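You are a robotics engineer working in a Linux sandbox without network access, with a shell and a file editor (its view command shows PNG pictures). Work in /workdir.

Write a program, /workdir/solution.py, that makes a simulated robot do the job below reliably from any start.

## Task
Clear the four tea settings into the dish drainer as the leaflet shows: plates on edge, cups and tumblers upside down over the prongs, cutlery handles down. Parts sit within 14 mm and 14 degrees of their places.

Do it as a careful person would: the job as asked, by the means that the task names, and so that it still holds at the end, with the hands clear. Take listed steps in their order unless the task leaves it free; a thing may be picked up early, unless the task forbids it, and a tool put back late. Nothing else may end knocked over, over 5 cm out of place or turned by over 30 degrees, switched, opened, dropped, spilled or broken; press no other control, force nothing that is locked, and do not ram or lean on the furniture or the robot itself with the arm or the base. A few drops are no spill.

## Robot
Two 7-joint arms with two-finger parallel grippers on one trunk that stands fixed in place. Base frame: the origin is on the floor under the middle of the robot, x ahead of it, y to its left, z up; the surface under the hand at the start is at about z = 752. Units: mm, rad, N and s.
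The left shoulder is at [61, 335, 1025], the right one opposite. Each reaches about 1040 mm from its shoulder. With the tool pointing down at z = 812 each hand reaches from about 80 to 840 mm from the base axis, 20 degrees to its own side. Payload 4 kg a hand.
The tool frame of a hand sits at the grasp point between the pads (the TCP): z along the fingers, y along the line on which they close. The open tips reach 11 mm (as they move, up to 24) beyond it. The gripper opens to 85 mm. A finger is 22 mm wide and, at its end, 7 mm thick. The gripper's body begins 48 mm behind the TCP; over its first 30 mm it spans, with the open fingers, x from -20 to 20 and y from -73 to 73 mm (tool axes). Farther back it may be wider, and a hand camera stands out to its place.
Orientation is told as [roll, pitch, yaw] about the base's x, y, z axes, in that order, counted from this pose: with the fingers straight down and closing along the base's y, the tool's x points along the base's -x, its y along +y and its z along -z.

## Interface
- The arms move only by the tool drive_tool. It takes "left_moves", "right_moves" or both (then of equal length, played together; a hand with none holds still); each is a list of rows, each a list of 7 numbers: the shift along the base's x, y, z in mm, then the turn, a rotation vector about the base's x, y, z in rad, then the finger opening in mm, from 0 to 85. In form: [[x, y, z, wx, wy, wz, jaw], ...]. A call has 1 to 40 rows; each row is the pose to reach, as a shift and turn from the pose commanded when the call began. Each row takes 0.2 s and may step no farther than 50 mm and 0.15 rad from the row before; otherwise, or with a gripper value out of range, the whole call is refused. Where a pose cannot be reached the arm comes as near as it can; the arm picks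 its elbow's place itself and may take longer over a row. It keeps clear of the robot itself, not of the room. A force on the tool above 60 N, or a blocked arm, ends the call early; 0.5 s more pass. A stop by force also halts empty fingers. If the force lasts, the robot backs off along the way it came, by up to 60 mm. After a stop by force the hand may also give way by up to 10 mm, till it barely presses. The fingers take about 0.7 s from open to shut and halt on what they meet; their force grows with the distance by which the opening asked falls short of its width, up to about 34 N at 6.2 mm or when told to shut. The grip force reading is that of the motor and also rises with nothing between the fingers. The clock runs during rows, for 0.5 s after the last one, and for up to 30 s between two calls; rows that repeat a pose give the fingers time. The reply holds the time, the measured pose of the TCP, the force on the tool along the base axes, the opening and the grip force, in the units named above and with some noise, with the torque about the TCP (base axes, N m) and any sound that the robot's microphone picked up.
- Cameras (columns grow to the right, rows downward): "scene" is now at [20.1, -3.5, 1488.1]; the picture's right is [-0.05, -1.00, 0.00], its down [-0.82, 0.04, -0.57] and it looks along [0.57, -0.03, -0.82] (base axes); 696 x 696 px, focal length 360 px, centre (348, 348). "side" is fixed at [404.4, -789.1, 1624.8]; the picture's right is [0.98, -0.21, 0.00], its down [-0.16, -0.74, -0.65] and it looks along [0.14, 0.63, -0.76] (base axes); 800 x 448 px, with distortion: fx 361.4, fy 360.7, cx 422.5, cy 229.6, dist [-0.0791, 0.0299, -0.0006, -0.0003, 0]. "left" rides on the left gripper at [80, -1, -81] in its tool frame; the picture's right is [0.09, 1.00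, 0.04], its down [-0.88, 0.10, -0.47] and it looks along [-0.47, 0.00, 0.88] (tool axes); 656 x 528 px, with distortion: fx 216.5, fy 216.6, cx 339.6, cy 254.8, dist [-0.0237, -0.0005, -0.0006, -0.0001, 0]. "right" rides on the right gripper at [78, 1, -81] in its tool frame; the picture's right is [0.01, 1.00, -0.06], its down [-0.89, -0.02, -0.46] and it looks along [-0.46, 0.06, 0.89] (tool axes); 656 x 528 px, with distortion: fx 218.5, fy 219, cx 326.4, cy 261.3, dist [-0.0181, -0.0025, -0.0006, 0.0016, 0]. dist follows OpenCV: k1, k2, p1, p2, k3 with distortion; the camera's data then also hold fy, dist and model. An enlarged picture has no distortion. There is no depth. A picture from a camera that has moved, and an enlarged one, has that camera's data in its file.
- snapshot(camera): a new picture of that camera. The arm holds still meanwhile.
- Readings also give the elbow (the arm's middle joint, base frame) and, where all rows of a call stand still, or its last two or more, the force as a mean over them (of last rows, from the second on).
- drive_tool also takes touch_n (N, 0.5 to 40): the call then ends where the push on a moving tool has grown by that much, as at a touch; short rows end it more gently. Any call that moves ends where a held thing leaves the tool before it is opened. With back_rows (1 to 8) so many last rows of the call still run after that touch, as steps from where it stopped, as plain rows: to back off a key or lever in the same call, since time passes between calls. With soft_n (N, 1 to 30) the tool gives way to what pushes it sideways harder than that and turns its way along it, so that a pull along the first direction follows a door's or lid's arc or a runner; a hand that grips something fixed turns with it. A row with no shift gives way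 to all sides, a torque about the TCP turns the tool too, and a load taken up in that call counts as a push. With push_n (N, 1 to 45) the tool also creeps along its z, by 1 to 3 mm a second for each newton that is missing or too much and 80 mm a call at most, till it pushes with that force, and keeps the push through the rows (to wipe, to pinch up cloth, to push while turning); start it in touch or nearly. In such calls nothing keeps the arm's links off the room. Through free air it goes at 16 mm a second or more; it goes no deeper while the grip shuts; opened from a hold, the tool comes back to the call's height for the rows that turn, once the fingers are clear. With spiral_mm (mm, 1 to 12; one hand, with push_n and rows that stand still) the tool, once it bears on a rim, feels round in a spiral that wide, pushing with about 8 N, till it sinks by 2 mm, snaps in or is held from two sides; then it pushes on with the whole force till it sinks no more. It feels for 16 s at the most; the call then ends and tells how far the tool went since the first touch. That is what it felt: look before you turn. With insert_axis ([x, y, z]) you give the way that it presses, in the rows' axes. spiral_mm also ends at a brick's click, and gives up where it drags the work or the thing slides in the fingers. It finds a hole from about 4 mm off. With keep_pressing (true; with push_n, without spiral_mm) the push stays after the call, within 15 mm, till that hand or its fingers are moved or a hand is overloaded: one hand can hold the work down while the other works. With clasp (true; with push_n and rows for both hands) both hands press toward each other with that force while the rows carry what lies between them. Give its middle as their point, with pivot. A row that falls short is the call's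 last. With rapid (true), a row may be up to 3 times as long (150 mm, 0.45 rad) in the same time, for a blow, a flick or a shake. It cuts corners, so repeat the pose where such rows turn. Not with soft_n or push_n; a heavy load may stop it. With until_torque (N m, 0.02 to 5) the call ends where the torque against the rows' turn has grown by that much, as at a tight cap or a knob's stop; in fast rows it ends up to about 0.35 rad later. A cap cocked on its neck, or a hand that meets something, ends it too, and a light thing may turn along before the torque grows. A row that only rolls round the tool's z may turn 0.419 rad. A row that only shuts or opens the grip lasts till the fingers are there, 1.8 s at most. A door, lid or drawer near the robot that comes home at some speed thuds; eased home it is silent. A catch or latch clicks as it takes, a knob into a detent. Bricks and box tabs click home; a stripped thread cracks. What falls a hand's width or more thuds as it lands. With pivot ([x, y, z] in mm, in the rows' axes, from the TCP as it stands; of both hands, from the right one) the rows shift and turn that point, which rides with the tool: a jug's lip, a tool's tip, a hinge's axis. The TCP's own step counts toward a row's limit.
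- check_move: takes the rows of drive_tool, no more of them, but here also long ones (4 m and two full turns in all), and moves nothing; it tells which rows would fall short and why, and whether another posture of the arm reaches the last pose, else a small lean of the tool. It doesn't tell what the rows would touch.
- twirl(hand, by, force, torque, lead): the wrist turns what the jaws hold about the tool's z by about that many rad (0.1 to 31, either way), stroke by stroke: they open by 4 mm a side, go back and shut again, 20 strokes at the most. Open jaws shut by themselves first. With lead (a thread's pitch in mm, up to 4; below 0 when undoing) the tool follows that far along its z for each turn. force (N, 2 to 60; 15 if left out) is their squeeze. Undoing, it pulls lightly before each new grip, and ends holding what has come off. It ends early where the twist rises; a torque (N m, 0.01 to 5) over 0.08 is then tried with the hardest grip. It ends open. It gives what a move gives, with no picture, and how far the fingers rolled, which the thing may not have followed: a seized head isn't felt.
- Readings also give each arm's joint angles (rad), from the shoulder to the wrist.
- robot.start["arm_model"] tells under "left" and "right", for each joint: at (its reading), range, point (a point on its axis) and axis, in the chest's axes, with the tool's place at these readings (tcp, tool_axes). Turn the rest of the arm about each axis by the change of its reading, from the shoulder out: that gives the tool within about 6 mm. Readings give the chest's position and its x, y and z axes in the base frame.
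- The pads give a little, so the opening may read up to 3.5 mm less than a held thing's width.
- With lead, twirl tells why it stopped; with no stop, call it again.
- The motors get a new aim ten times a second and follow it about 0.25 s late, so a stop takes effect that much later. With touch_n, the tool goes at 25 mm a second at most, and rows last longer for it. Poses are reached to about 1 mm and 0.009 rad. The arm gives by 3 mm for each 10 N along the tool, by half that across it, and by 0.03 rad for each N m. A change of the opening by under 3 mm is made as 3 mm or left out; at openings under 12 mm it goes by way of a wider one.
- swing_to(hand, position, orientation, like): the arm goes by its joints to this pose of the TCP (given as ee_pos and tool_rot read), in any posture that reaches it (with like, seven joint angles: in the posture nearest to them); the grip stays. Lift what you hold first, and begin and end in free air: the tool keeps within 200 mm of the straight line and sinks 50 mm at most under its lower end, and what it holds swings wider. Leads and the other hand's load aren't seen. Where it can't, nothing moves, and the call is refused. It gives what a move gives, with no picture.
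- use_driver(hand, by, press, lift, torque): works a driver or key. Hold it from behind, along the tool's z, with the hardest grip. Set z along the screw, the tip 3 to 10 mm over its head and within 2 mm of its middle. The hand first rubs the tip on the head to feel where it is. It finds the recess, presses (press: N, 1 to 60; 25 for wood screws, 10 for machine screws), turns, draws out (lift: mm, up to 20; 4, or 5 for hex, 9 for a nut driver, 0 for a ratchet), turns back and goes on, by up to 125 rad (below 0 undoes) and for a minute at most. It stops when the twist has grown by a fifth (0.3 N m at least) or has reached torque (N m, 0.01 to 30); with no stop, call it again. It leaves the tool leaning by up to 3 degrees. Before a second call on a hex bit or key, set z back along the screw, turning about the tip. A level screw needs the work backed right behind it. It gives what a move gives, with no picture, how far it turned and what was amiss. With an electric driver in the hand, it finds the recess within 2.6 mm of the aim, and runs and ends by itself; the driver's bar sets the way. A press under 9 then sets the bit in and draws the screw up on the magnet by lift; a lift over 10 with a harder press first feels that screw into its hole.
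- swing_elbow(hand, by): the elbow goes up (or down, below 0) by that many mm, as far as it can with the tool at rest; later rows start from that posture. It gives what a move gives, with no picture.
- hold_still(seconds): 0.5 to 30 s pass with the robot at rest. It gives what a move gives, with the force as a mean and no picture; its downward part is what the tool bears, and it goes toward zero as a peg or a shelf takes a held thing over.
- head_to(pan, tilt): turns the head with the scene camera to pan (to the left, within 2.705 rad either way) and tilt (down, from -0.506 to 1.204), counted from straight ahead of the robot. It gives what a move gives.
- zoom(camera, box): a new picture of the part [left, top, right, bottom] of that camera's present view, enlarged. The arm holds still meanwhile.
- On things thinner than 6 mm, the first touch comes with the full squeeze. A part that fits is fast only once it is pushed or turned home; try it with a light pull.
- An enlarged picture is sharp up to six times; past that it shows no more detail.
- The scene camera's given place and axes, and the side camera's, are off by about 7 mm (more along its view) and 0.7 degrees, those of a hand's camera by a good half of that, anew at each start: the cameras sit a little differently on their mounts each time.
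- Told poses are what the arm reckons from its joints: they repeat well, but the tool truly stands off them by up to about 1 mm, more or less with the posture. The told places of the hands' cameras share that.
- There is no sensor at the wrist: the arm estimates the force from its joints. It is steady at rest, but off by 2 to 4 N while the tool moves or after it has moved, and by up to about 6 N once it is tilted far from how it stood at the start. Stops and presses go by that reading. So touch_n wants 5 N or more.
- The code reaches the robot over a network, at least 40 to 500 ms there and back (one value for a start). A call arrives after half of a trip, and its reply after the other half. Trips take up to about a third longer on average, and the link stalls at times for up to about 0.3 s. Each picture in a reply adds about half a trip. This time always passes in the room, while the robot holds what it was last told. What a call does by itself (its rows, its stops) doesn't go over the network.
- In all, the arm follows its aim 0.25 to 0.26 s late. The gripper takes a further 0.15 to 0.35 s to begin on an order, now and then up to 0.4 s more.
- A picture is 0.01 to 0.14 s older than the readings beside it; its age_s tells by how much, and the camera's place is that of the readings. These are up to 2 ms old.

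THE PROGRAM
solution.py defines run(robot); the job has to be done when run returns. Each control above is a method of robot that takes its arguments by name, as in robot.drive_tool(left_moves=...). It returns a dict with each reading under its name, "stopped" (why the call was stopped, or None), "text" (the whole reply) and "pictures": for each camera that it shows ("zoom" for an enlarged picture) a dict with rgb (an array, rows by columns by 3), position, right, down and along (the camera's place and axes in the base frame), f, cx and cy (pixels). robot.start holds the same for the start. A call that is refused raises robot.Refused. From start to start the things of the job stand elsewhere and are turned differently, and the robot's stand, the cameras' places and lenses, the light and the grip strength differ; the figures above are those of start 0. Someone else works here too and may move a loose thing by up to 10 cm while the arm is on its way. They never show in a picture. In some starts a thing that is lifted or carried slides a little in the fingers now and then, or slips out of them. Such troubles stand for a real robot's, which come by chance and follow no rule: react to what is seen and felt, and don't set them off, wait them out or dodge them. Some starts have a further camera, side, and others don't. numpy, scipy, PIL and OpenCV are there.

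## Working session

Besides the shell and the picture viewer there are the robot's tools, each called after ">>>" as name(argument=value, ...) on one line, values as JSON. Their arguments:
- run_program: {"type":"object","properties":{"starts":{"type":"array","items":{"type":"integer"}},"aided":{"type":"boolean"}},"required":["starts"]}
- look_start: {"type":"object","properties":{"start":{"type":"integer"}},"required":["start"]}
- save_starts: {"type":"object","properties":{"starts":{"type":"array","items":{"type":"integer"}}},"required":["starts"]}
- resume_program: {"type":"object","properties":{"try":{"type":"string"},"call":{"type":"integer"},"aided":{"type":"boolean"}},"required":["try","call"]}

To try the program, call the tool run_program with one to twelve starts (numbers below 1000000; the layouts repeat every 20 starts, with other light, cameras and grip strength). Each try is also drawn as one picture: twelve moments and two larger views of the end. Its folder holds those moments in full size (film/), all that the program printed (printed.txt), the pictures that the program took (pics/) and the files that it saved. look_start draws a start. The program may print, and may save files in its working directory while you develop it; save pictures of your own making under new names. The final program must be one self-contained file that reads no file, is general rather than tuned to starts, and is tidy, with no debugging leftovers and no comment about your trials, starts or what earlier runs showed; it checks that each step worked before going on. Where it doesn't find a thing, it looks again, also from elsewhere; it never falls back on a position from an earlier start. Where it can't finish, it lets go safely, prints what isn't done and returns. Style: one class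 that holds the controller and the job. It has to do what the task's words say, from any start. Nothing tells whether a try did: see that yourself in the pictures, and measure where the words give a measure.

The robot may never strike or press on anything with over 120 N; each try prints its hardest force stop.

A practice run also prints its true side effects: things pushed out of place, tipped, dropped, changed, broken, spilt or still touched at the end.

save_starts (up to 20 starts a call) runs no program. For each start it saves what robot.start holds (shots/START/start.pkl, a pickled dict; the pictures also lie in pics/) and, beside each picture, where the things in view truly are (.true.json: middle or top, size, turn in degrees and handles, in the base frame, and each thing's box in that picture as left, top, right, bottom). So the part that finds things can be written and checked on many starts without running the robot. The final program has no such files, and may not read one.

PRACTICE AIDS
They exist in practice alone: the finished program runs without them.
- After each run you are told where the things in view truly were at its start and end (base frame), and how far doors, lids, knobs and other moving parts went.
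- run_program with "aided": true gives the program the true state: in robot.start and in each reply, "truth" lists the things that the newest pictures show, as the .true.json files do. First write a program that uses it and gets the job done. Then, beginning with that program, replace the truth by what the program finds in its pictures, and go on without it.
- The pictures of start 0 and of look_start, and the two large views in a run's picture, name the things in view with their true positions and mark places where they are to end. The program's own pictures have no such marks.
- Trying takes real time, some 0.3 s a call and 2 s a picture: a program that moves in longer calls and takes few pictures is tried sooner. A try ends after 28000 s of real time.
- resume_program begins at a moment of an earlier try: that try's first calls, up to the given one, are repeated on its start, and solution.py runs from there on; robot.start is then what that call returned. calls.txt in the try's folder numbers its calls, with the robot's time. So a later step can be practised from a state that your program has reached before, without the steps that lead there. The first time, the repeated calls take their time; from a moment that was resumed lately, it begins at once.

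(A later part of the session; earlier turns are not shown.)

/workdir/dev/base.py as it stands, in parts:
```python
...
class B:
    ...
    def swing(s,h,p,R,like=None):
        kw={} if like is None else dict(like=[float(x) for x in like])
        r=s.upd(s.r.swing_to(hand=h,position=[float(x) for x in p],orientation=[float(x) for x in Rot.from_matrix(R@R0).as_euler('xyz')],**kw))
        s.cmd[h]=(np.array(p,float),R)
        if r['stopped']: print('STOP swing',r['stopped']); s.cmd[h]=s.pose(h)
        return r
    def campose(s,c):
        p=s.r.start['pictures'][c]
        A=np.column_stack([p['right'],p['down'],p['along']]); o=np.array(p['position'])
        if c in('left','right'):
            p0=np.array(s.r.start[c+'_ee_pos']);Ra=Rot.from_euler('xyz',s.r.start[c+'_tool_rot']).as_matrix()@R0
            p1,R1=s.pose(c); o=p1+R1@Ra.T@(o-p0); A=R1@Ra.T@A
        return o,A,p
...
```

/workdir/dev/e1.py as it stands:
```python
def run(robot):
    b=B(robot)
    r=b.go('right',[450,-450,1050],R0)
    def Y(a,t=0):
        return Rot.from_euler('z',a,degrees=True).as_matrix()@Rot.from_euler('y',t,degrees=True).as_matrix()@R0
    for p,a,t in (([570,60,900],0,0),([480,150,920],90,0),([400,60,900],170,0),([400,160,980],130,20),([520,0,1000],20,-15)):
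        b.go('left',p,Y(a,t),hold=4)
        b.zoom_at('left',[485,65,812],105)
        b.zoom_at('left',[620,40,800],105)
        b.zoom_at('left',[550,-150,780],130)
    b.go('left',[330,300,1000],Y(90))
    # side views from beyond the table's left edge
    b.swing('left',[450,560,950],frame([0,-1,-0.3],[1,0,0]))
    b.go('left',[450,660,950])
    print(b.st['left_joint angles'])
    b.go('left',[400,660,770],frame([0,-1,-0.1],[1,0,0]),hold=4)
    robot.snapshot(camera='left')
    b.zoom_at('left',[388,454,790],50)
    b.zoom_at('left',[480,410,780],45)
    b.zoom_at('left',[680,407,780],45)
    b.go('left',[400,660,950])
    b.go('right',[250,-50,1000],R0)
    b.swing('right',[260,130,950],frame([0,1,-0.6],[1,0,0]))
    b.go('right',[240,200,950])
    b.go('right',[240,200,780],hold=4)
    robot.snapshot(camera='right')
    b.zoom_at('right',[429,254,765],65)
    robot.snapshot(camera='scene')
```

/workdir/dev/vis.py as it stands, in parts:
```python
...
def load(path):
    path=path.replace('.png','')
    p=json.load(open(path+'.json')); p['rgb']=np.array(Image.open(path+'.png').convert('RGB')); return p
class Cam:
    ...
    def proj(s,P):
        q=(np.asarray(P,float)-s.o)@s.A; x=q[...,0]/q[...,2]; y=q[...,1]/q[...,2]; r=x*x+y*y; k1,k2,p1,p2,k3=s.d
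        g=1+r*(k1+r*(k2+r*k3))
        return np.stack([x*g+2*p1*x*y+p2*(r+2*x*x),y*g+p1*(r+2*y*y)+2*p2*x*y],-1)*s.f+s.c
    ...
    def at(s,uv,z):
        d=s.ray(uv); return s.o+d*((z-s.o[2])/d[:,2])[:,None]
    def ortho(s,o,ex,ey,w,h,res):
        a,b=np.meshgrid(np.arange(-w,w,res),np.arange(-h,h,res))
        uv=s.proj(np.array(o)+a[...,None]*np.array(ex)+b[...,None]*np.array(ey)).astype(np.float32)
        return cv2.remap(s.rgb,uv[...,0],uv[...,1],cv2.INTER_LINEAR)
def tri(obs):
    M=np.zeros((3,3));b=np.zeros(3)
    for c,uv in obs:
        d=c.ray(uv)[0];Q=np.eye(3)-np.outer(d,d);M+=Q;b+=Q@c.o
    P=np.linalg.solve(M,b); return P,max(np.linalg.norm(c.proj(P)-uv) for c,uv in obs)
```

View /workdir/dev/m.png

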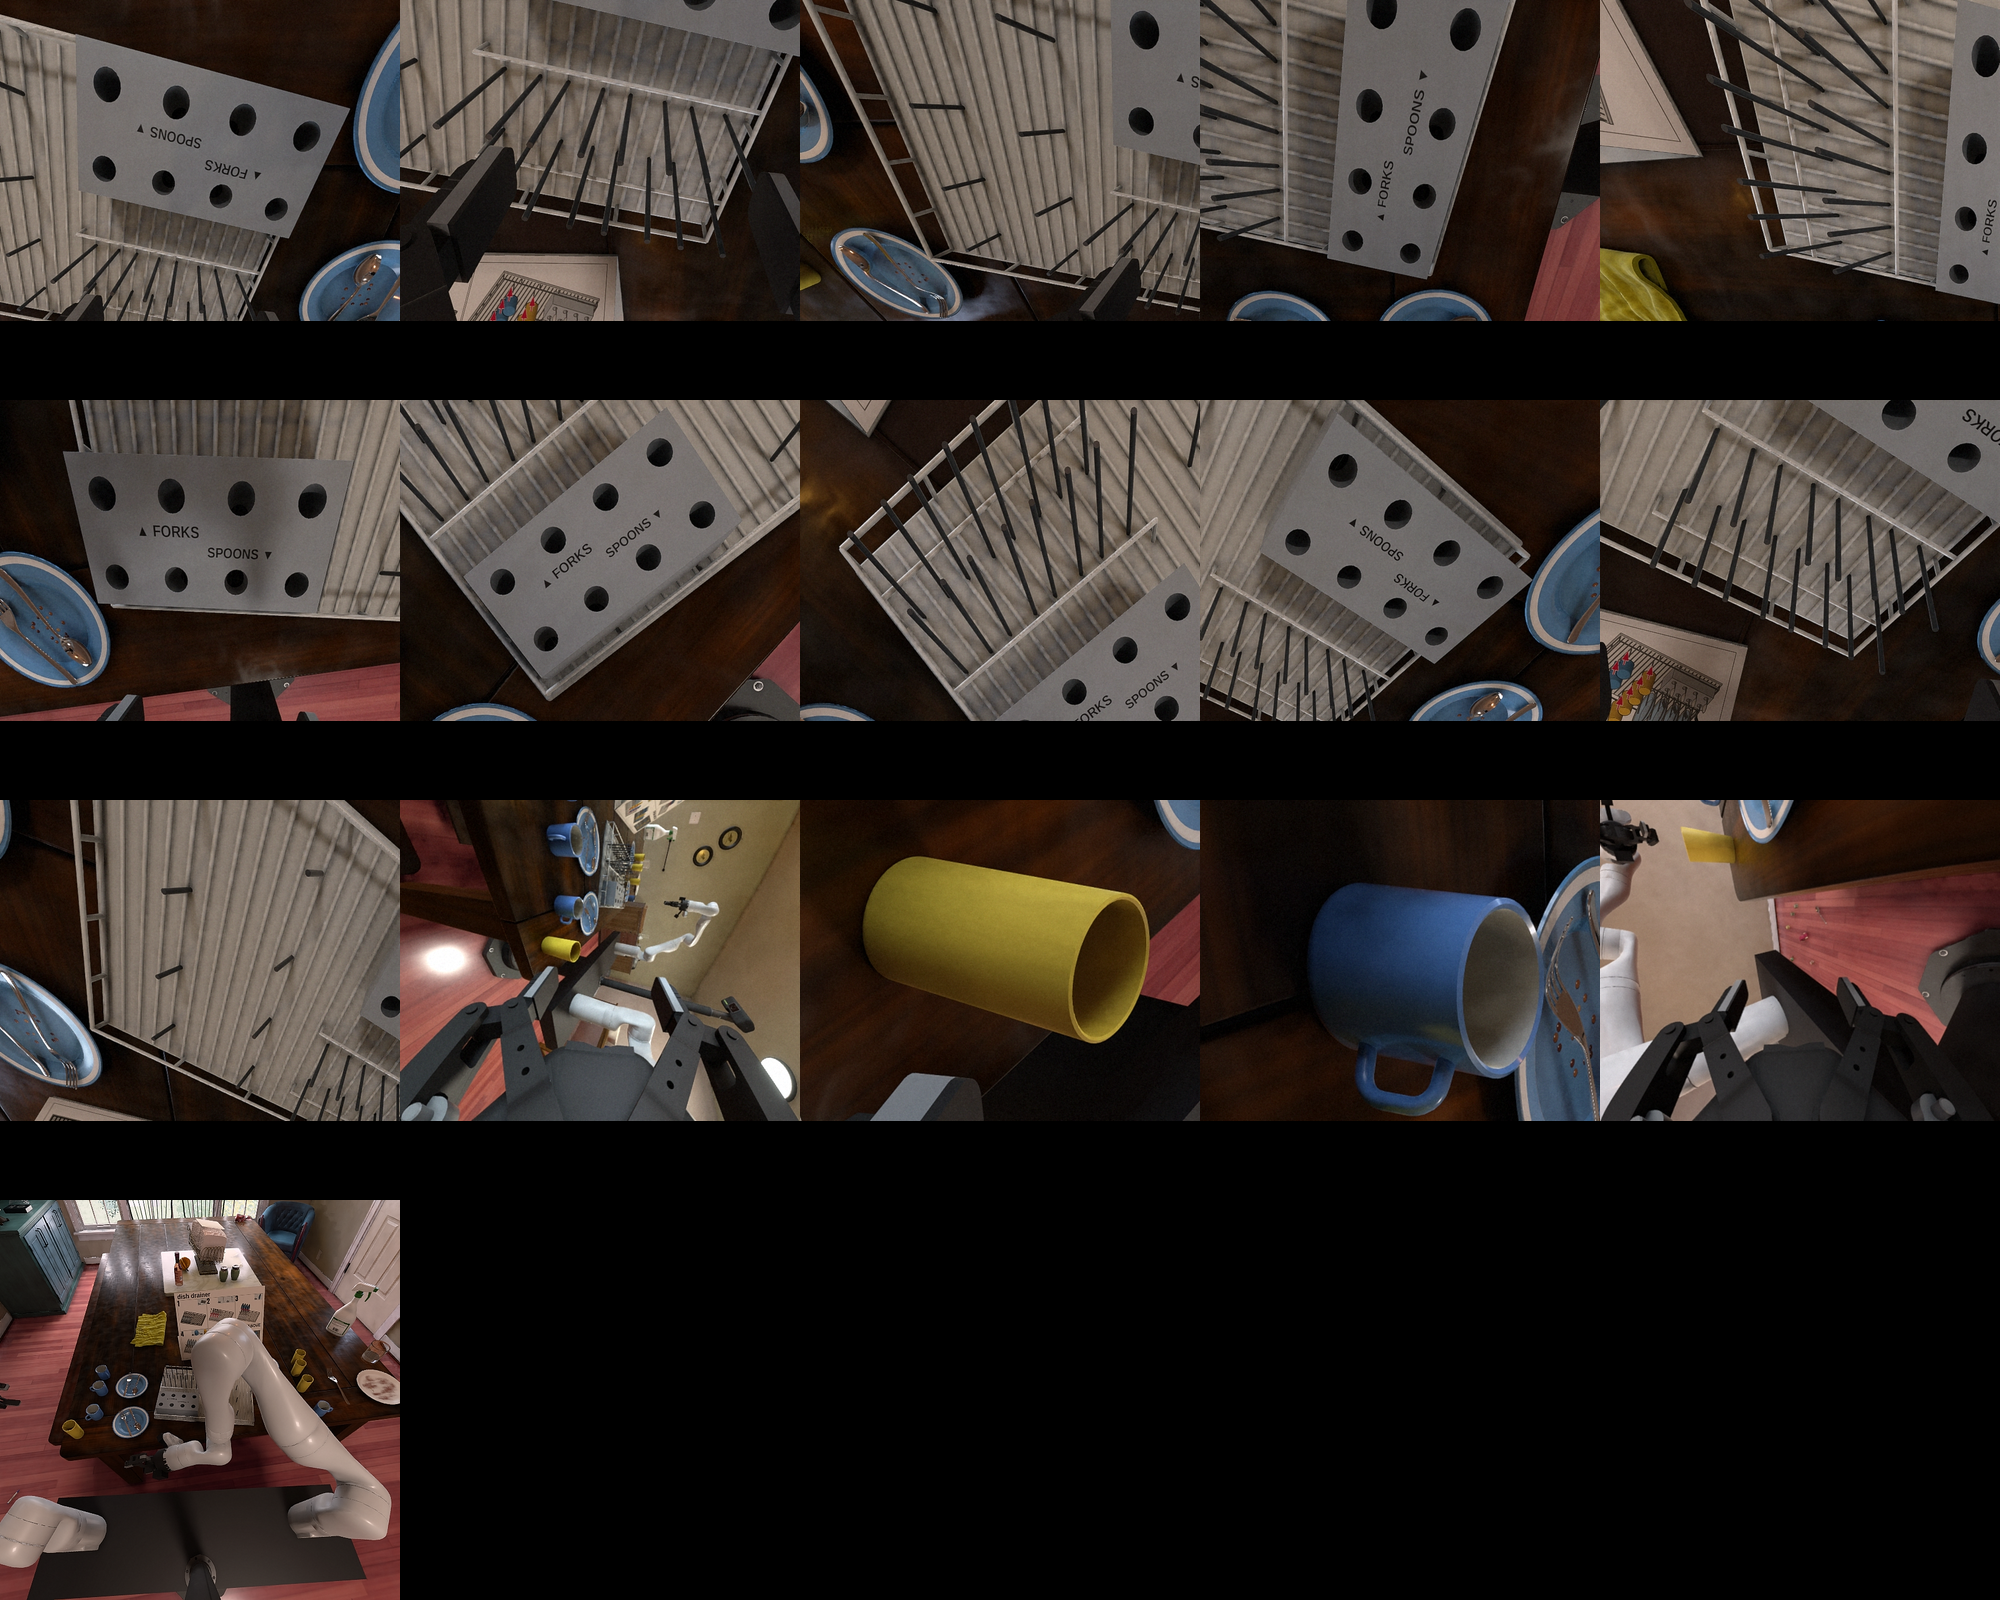

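```bash
cd /workdir && cat > dev/meas.py <<'EOF'
import sys; sys.path.insert(0,'dev')
from vis import *
from scipy.optimize import least_squares
from scipy import ndimage as ndi
fs=['runs/006_start0/pics/%03d_zoom'%i for i in (3,8,12,15,19)]+['runs/004_start0/pics/016_zoom','runs/004_start0/pics/030_zoom','runs/004_start0/pics/042_zoom','runs/004_start0/pics/015_left','runs/004_start0/pics/029_left']
a=np.radians(-97);U=np.array([np.cos(a),np.sin(a),0]);V=np.array([-np.sin(a),np.cos(a),0]);O=np.array([557,-53,0.])
obs=[]
for f in fs:
    p=load(f);c=Cam(p);o=O-110*U-85*V+[0,0,812];res=.25
    im=c.ortho(o,U,V,110,65,res).mean(2)
    g=cv2.GaussianBlur(im,(0,0),1);bg=np.percentile(g[160:360,240:640],60)
    lab,n=ndi.label(g<bg*.72)
    for i in range(1,n+1):
        m=lab==i;A=m.sum()*res*res
        if 130<A<350:
            cs=max(cv2.findContours(m.astype(np.uint8),cv2.RETR_EXTERNAL,cv2.CHAIN_APPROX_NONE)[0],key=len)
            (x,y),(w,h),_=cv2.fitEllipse(cs)
            if w/h>.93 and abs(w*h*np.pi/4/m.sum()-1)<.05:
                u,v=x*res-110,y*res-65
                obs.append((p,c.proj(o+u*U+v*V),int(round(u/44+1.5)),int(v>0),(w+h)/2*res,f))
print(len(obs),np.mean([o[4] for o in obs]))
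def res(x):
    a=x[9];U=np.array([np.cos(a),np.sin(a),0]);V=np.array([-np.sin(a),np.cos(a),0]);r=[]
    for p,uv,i,j,_,_ in obs:
        c=Cam(p,x[:6]);P=x[6:9]+U*(i-1.5)*x[10]+V*(j-.5)*x[11]
        r+=list((c.proj(P)-uv)/c.f*np.linalg.norm(P-c.o))
    return np.array(r)
s=least_squares(res,np.r_[np.zeros(6),485,65,812,a,44,46])
np.set_printoptions(precision=3,suppress=True,linewidth=150)
print(s.x,np.degrees(s.x[9]),s.fun.std());print(np.sqrt(np.diag(np.linalg.inv(s.jac.T@s.jac)))*s.fun.std())
r=s.fun.reshape(-1,2)
for f in fs:
    k=[i for i,o in enumerate(obs) if o[5]==f];print(f[-8:],len(k),r[k].mean(0),r[k].std(0))
np.save('dev/fix0.npy',s.x)
print((s.x[6:9]-O)@U,(s.x[6:9]-O)@V)
EOF
python3 dev/meas.py
```

```text
76 16.67311063565706
[ -2.566   4.801   0.13   -0.003   0.     -0.002 488.106  64.32  817.949  -1.694  42.675  46.328] -97.07052832176662 0.12290851168490098
[0.036 0.062 0.086 0.    0.    0.    0.015 0.016 0.083 0.    0.013 0.022]
003_zoom 8 [0.068 0.063] [0.024 0.038]
008_zoom 7 [-0.119 -0.013] [0.019 0.122]
012_zoom 7 [0.202 0.12 ] [0.079 0.145]
015_zoom 8 [-0.224 -0.036] [0.014 0.063]
019_zoom 8 [ 0.126 -0.035] [0.019 0.033]
016_zoom 8 [-0.106 -0.096] [0.031 0.049]
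030_zoom 7 [0.053 0.149] [0.078 0.045]
042_zoom 7 [0.046 0.009] [0.064 0.032]
015_left 8 [-0.088 -0.112] [0.046 0.054]
029_left 8 [ 0.038 -0.03 ] [0.114 0.063]
-108.04967977129029 -82.67869791753814
```

```bash
cd /workdir && cat > dev/meas2.py <<'EOF'
import sys; sys.path.insert(0,'dev')
from vis import *
np.set_printoptions(precision=1,suppress=True,linewidth=150)
x=np.load('dev/fix0.npy');a=x[9];U=np.array([np.cos(a),np.sin(a),0]);V=np.array([-np.sin(a),np.cos(a),0]);S=x[10]/44
O=x[6:9]+U*111*S+V*85*S;O[2]=752.3;print(O,S)
F=np.array([U,V,[0,0,1]])
def L(P): return (np.array(P)-O)@F.T/S
def W(p): return O+np.array(p)@F*S
def C(r,n): return Cam(load('runs/%03d_start0/pics/%03d_zoom'%(r,n)),x[:6])
if __name__=='__main__':
    c=C(4,19)
    print(L(c.at([[56,224],[134,242],[233,264],[308,283],[402,304],[474,322],[563,343],[60,413],[125,428],[209,445],[274,460],[354,478],[416,491],[494,508]],845)))
    c1,c2,c3=C(4,23),C(4,30),C(6,6)
    k=656/400
    for a,b,d in (([237,75],[127,72],None),([212,303],[128,209],[113*k,105*k]),([194,464],[129,314],[145*k,188*k]),([532,142],[279,104],[197*k,17*k]),([452,364],[260,241],[220*k,133*k]),([397,521],[247,343],[237*k,214*k])):
        P,e=tri([(c1,a),(c2,b)]+([(c3,d)] if d else []));print('prong',L(P),e)
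    P,e=tri([(C(4,19),[31,152]),(C(4,16),[72,426]),(C(4,30),[326,321])]);print('rail',L(P),e)
    P,e=tri([(C(4,19),[36,385]),(C(4,30),[304,421]),(C(6,20),[53*k,113*k])]);print('rail',L(P),e)
    P,e=tri([(C(4,16),[305,163]),(C(6,12),[240*k,508*k-400*k])]);print('hole bottom',L(P),e)
    print('block',L(C(4,16).at([[77,333],[550,440]],818)),L(C(4,30).at([[427,65]],818)))
    P,e=tri([(C(4,42),[615,197]),(C(6,15),[150*k,297*k])]);print('rim corner',L(P),e)
    P,e=tri([(C(4,30),[63,418]),(C(6,21),[92*k,228*k]),(C(6,6),[163*k,260*k])]);print('rim corner',L(P),e)
    P,e=tri([(C(4,23),[484,166]),(C(4,30),[287,132]),(C(6,6),[252*k,40*k])]);print('prong foot',L(P),e)
    ims=[C(4,30).ortho(W([0,0,9]),U*S,-V*S,220,150,.5),C(4,16).ortho(W([-111,-85,67.7]),U*S,-V*S,55,37.5,.125)]
    ims[1]=(255*(ims[1]/255.)**.5).astype(np.uint8)
    Image.fromarray(np.hstack(ims)).save('dev/m.png')
    print(L(C(4,16).o))
EOF
python3 dev/meas2.py
```

```text
[556.7 -52.7 752.3] 0.969875194975776
[[ -44.1   26.8   95.6]
 [ -65.    26.7   95.6]
 [ -92.1   26.4   95.6]
 [-113.1   26.7   95.6]
 [-139.7   26.4   95.6]
 [-160.7   26.6   95.6]
 [-186.9   26.6   95.6]
 [ -44.9   79.5   95.6]
 [ -65.3   79.9   95.6]
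 [ -92.1   79.5   95.6]
 [-113.3   79.8   95.6]
 [-139.8   80.1   95.6]
 [-160.6   80.    95.6]
 [-187.2   80.    95.6]]
prong [ 138.8 -100.3   42.8] 0.8094577568945123
prong [138.5 -32.7  44.3] 0.5568397430312838
prong [138.6  34.1  44.1] 1.0000939102473783
prong [ 47.6 -99.6  57.9] 1.8896842338818522
prong [ 48.2 -32.8  56.9] 0.9640977203445523
prong [48.  33.8 56.6] 2.063752097071287
rail [-5.  10.6 28.5] 0.696925198205928
rail [-5.  95.4 29.9] 1.7051128149786534
hole bottom [-97.1 -90.6 196.6] 73.2483706293219
block [[ -26.3  -42.2   67.7]
 [-196.7  -41.8   67.7]] [[ -26.4 -127.8   67.7]]
rim corner [-204.4 -140.1   32.3] 4.327806247272285
rim corner [233.1 173.2 -14.6] 10.505849193440342
prong foot [ 48.  -98.9   9.7] 1.166075731804532
[-105.   -87.2  236.9]
```

View /workdir/dev/m.png

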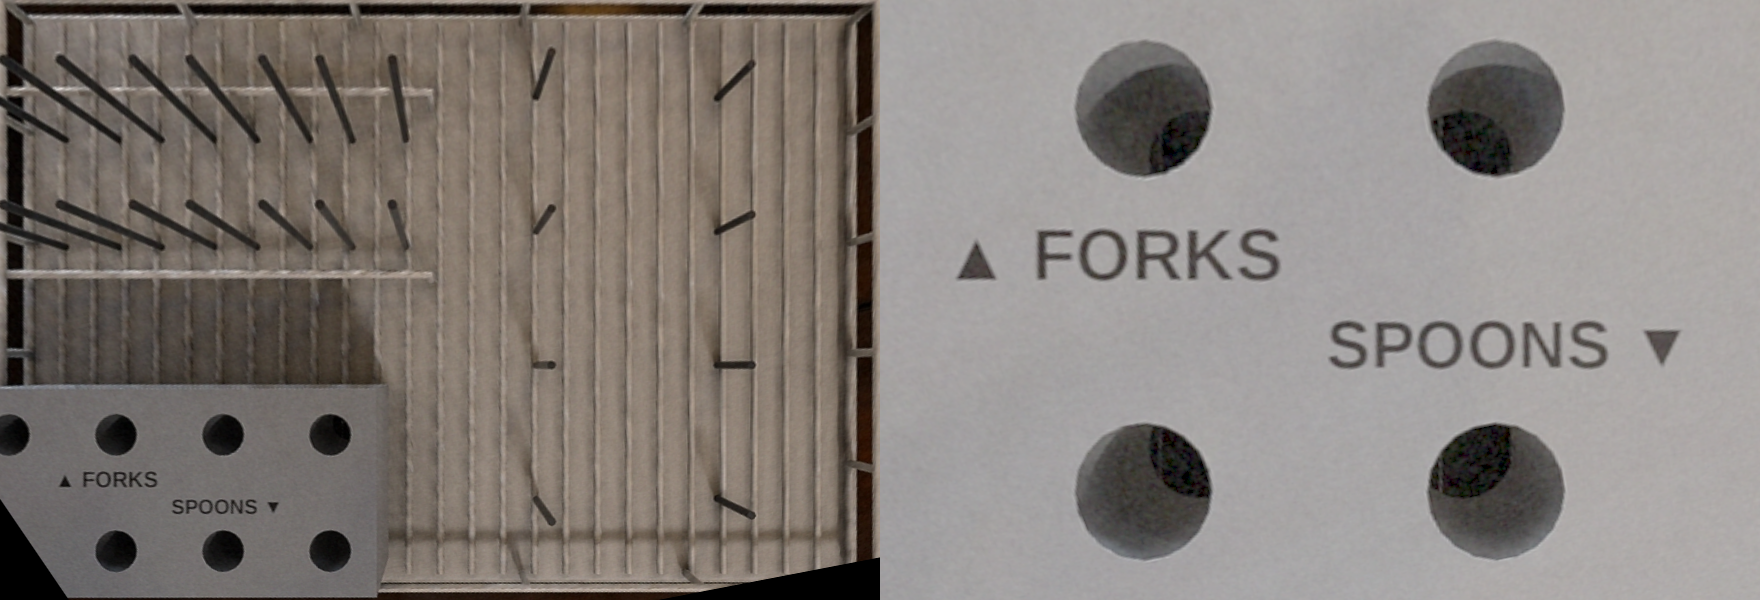

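```bash
cd /workdir
python3 - <<'EOF'
import pickle,numpy as np,json,glob
from scipy.spatial.transform import Rotation as Rot
np.set_printoptions(precision=3,suppress=True,linewidth=170)
def fk(m,q):
    R=np.eye(3);t=np.zeros(3);P=[];A=[]
    for i in range(7):
        a=np.array(m['axis'][i]);a/=np.linalg.norm(a);p=np.array(m['point'][i])
        P.append(R@p+t);A.append(R@a)
        Q=Rot.from_rotvec(a*(q[i]-m['at'][i])).as_matrix();t=t+R@(p-Q@p);R=R@Q
    return np.array(P),np.array(A),R@m['tcp']+t,R@np.array(m['tool_axes']).T
for s in (0,6):
  st=pickle.load(open(f'shots/{s}/start.pkl','rb'))
  for h in('left','right'):
    P,A,t,R=fk(st['arm_model'][h],np.zeros(7));print(np.c_[P,A]);print(t,R.ravel())
st=pickle.load(open(f'shots/0/start.pkl','rb'))
print(fk(st['arm_model']['left'],[-0.841, 1.066, -1.264, 1.998, -0.963, 0.726, 2.293])[2]+[0,.1,1024.9],[450,60.1,1100.6])
print(fk(st['arm_model']['right'],[-0.585, 0.661, -0.342, 1.948, -1.203, 1.569, -2.166])[2]+[0,.1,1024.9],[449.8,-159.9,1100.4])
for s in range(10):
    st=pickle.load(open(f'shots/{s}/start.pkl','rb'))
    print(s,st['left_joint angles'],st['right_joint angles'],st['left_ee_pos'],st['right_ee_pos'],st['chest position'],st['head pan, tilt'],[(k,p['rgb'].shape[:2],p['f']) for k,p in st['pictures'].items()],st['pictures']['scene']['position'])
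    T={}
    for f in glob.glob(f'shots/{s}/pics/*.true.json'):
        for t in json.load(open(f))['things']: T[(t['name'],tuple(t['centre']))]=t
    o=[]
    for t in T.values():
        if 'handles' in t:
            pl=min((p for p in T.values() if 'plate' in p['name']),key=lambda p:np.linalg.norm(np.subtract(p['centre'],t['centre'])))
            d=np.subtract(t['centre'],pl['centre']);a=np.radians(t['yaw'])
            o.append('%s(%d,%d,t%d,y%d)'%(t['name'][-4],d[0]*np.cos(a)+d[1]*np.sin(a),-d[0]*np.sin(a)+d[1]*np.cos(a),t['tilt'],t['yaw']))
    print('   ',' '.join(o))
EOF
```

```text
[[  60.     330.    -128.4      0.       0.      -1.   ]
 [  59.959  335.36     0.      -0.       1.       0.   ]
 [  60.014  341.719  210.409    0.      -0.       1.   ]
 [  60.072  335.355  420.749   -0.       1.       0.   ]
 [  60.006  328.987  629.129   -0.      -0.       1.   ]
 [  60.049  328.83   735.028   -0.       1.       0.   ]
 [  60.038  328.6    902.428    0.      -0.       1.   ]]
[  60.058  328.585 1044.528] [-1.  0.  0. -0. -1. -0.  0. -0.  1.]
[[  60.    -330.    -128.4      0.       0.       1.   ]
 [  59.984 -335.391    0.      -0.       1.       0.   ]
 [  59.966 -341.778  210.37    -0.       0.      -1.   ]
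 [  59.934 -335.361  420.741   -0.       1.      -0.   ]
 [  59.859 -329.022  629.174    0.      -0.      -1.   ]
 [  59.927 -328.744  735.116    0.       1.      -0.   ]
 [  59.951 -328.58   902.516    0.       0.      -1.   ]]
[  60.023 -328.583 1044.616] [-1.  0. -0. -0. -1. -0. -0. -0.  1.]
[[  60.     330.    -128.4      0.       0.      -1.   ]
 [  60.015  335.381    0.       0.       1.       0.   ]
 [  60.018  341.72   210.33     0.       0.       1.   ]
 [  59.985  335.378  420.794   -0.       1.       0.   ]
 [  60.002  328.996  629.208   -0.      -0.       1.   ]
 [  59.992  328.855  735.167   -0.       1.       0.   ]
 [  59.984  328.608  902.667   -0.      -0.       1.   ]]
[  60.005  328.535 1044.667] [-1.  0. -0. -0. -1. -0. -0. -0.  1.]
[[  60.    -330.    -128.4      0.       0.       1.   ]
 [  59.997 -335.401    0.       0.       1.       0.   ]
 [  60.021 -341.71   210.37     0.      -0.      -1.   ]
 [  60.046 -335.336  420.801    0.       1.      -0.   ]
 [  60.136 -328.987  629.246   -0.       0.      -1.   ]
 [  60.081 -328.811  735.093    0.       1.      -0.   ]
 [  60.079 -328.611  902.593   -0.      -0.      -1.   ]]
[  60.127 -328.629 1044.593] [-1. -0.  0.  0. -1.  0.  0.  0.  1.]
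[ 449.937   60.34  1100.6  ] [450, 60.1, 1100.6]
[ 450.002 -159.94  1100.585] [449.8, -159.9, 1100.4]
0 [0.253, 0.38, -0.419, 1.395, 0.155, 1.398, 2.47] [2.281, -0.471, 1.464, 1.607, 0.468, 1.585, 2.32] [449.4, 99.4, 1053.8] [399.3, -228.9, 1101.1] [0.0, 0.1, 1024.9] [-0.045, 0.969] [('scene', (696, 696), 360.3), ('right', (528, 656), 218.5), ('left', (528, 656), 216.5), ('side', (448, 800), 361.4)] [  20.1   -3.5 1488.1]
    f(0,20,t9,y28) p(0,15,t2,y-152) f(0,19,t9,y-4) p(-1,22,t5,y176) f(0,20,t9,y93) p(0,-20,t2,y93)
1 [-0.147, 0.511, -0.752, 1.381, 0.347, 1.382, 2.536] [-0.613, 0.553, -1.248, 1.532, 0.527, 1.435, 2.482] [510.3, 185.4, 1027.7] [474.4, -266.0, 1037.4] [0.1, -0.1, 1024.7] [0.042, 0.951] [('scene', (696, 696), 342.0), ('right', (528, 656), 307.3), ('left', (528, 656), 259.4), ('side', (448, 800), 474.6)] [  21.3    3.2 1489.4]
    f(0,19,t9,y30) p(0,8,t2,y-147) f(1,19,t9,y-34) p(-2,22,t5,y146) f(0,19,t9,y164) p(-1,23,t6,y-16)
2 [0.023, 0.368, -0.675, 1.438, 0.23, 1.415, 2.442] [-0.562, 0.529, -1.206, 1.459, 0.492, 1.489, 2.505] [441.5, 128.2, 1061.8] [478.9, -257.1, 1059.1] [0.1, -0.1, 1024.7] [-0.058, 0.81] [('scene', (696, 696), 309.0), ('right', (528, 656), 197.1), ('left', (528, 656), 215.5), ('side', (448, 800), 488.5)] [  29.7   -5.  1501. ]
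    f(0,19,t9,y24) p(-1,18,t2,y-156) f(-1,20,t9,y-17) p(0,-21,t2,y-14) f(0,20,t9,y-101) p(0,-21,t2,y-102)
3 [0.209, 0.611, -0.49, 1.173, 0.276, 1.422, 2.478] [-0.838, 0.602, -1.333, 1.62, 0.593, 1.395, 2.576] [535.6, 89.4, 1016.9] [467.8, -339.4, 1014.4] [0.1, -0.1, 1024.9] [-0.028, 0.723] [('scene', (696, 696), 287.8), ('right', (528, 656), 217.7), ('left', (528, 656), 218.5), ('side', (448, 800), 568.3)] [  34.1   -2.5 1508.7]
    f(0,19,t9,y22) p(0,-20,t2,y19) f(0,19,t9,y-42) p(-1,22,t5,y138) f(-3,18,t11,y-5) p(0,-20,t2,y6)
4 [0.084, 0.326, -0.545, 1.436, 0.169, 1.426, 2.512] [-0.3, 0.543, -0.976, 1.384, 0.447, 1.445, 2.478] [438.9, 137.0, 1070.4] [503.5, -203.9, 1041.6] [-0.0, -0.0, 1024.6] [0.063, 0.88] [('scene', (696, 696), 273.8), ('right', (528, 656), 227.5), ('left', (528, 656), 234.8), ('side', (448, 800), 478.7)] [  25.7    5.2 1495.1]
    f(0,20,t9,y15) p(-1,-21,t2,y21) f(0,20,t9,y-27) p(0,-21,t2,y-27) f(0,19,t9,y-1) p(0,-21,t2,y-1)
5 [-0.065, 0.302, -0.682, 1.44, 0.19, 1.466, 2.525] [-0.559, 0.543, -1.197, 1.501, 0.506, 1.442, 2.489] [431.8, 157.9, 1086.8] [479.0, -255.9, 1041.7] [-0.0, -0.1, 1024.7] [0.037, 1.072] [('scene', (696, 696), 316.8), ('right', (528, 656), 232.6), ('left', (528, 656), 223.2), ('side', (448, 800), 449.1)] [  12.9    2.5 1480.6]
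    f(0,19,t9,y13) p(-1,16,t2,y-167) f(0,19,t9,y-25) p(-1,23,t6,y155) f(0,19,t9,y-20) p(-1,-20,t2,y-20)
6 [0.73, 0.457, -0.202, 1.403, 0.093, 1.29, 2.204] [-0.017, 0.55, 0.745, 1.295, -0.367, 1.433, -2.403] [374.5, -36.7, 1007.1] [517.9, -546.1, 1026.1] [-0.0, 0.0, 1024.8] [-0.126, 1.002] [('scene', (696, 696), 298.0), ('right', (528, 656), 204.1), ('left', (528, 656), 334.7), ('side', (448, 800), 585.6)] [  17.4   -9.3 1485.5]
    f(0,20,t9,y6) p(-1,16,t2,y-174) f(0,20,t9,y-4) p(-1,22,t5,y176) f(0,19,t9,y2) p(0,-19,t2,y2)
7 [-0.031, 0.536, -0.654, 1.335, 0.323, 1.375, 2.525] [0.679, 0.473, 1.178, 1.478, -0.436, 1.477, -2.642] [519.6, 159.4, 1020.0] [496.9, -357.9, 1055.5] [0.0, -0.1, 1024.7] [-0.072, 0.934] [('scene', (696, 696), 305.2), ('right', (528, 656), 219.1), ('left', (528, 656), 265.5), ('side', (448, 800), 382.2)] [  22.2   -5.6 1490.7]
    f(0,19,t9,y15) p(0,16,t2,y-165) f(0,19,t9,y-1) p(1,-19,t2,y-7) f(1,19,t9,y-3) p(0,-21,t2,y-3)
8 [0.358, 0.421, 0.611, 1.497, -0.246, 1.299, -2.864] [-0.122, 0.539, -0.763, 1.363, 0.37, 1.384, 2.506] [519.9, 351.3, 1012.4] [514.7, -174.1, 1022.8] [-0.1, 0.1, 1025.0] [0.168, 1.051] [('scene', (696, 696), 282.8), ('right', (528, 656), 229.0), ('left', (528, 656), 249.8), ('side', (448, 800), 574.0)] [  13.5   11.8 1482. ]
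    f(0,20,t9,y-87) p(-1,14,t2,y94) f(0,19,t9,y-28) p(-1,24,t4,y152) f(0,20,t9,y175) p(0,-21,t2,y179)
9 [0.089, 0.38, -0.616, 1.415, 0.218, 1.414, 2.435] [-0.625, 0.532, -1.269, 1.471, 0.506, 1.508, 2.508] [444.8, 116.0, 1059.6] [471.9, -269.3, 1064.0] [-0.2, 0.1, 1024.7] [-0.075, 0.963] [('scene', (696, 696), 315.9), ('right', (528, 656), 225.4), ('left', (528, 656), 227.9), ('side', (448, 800), 574.0)] [  20.4   -5.6 1488.4]
    f(0,20,t9,y114) p(0,18,t2,y-66) f(0,20,t9,y-12) p(-2,11,t3,y164) f(0,20,t9,y6) p(0,-21,t2,y6)
```

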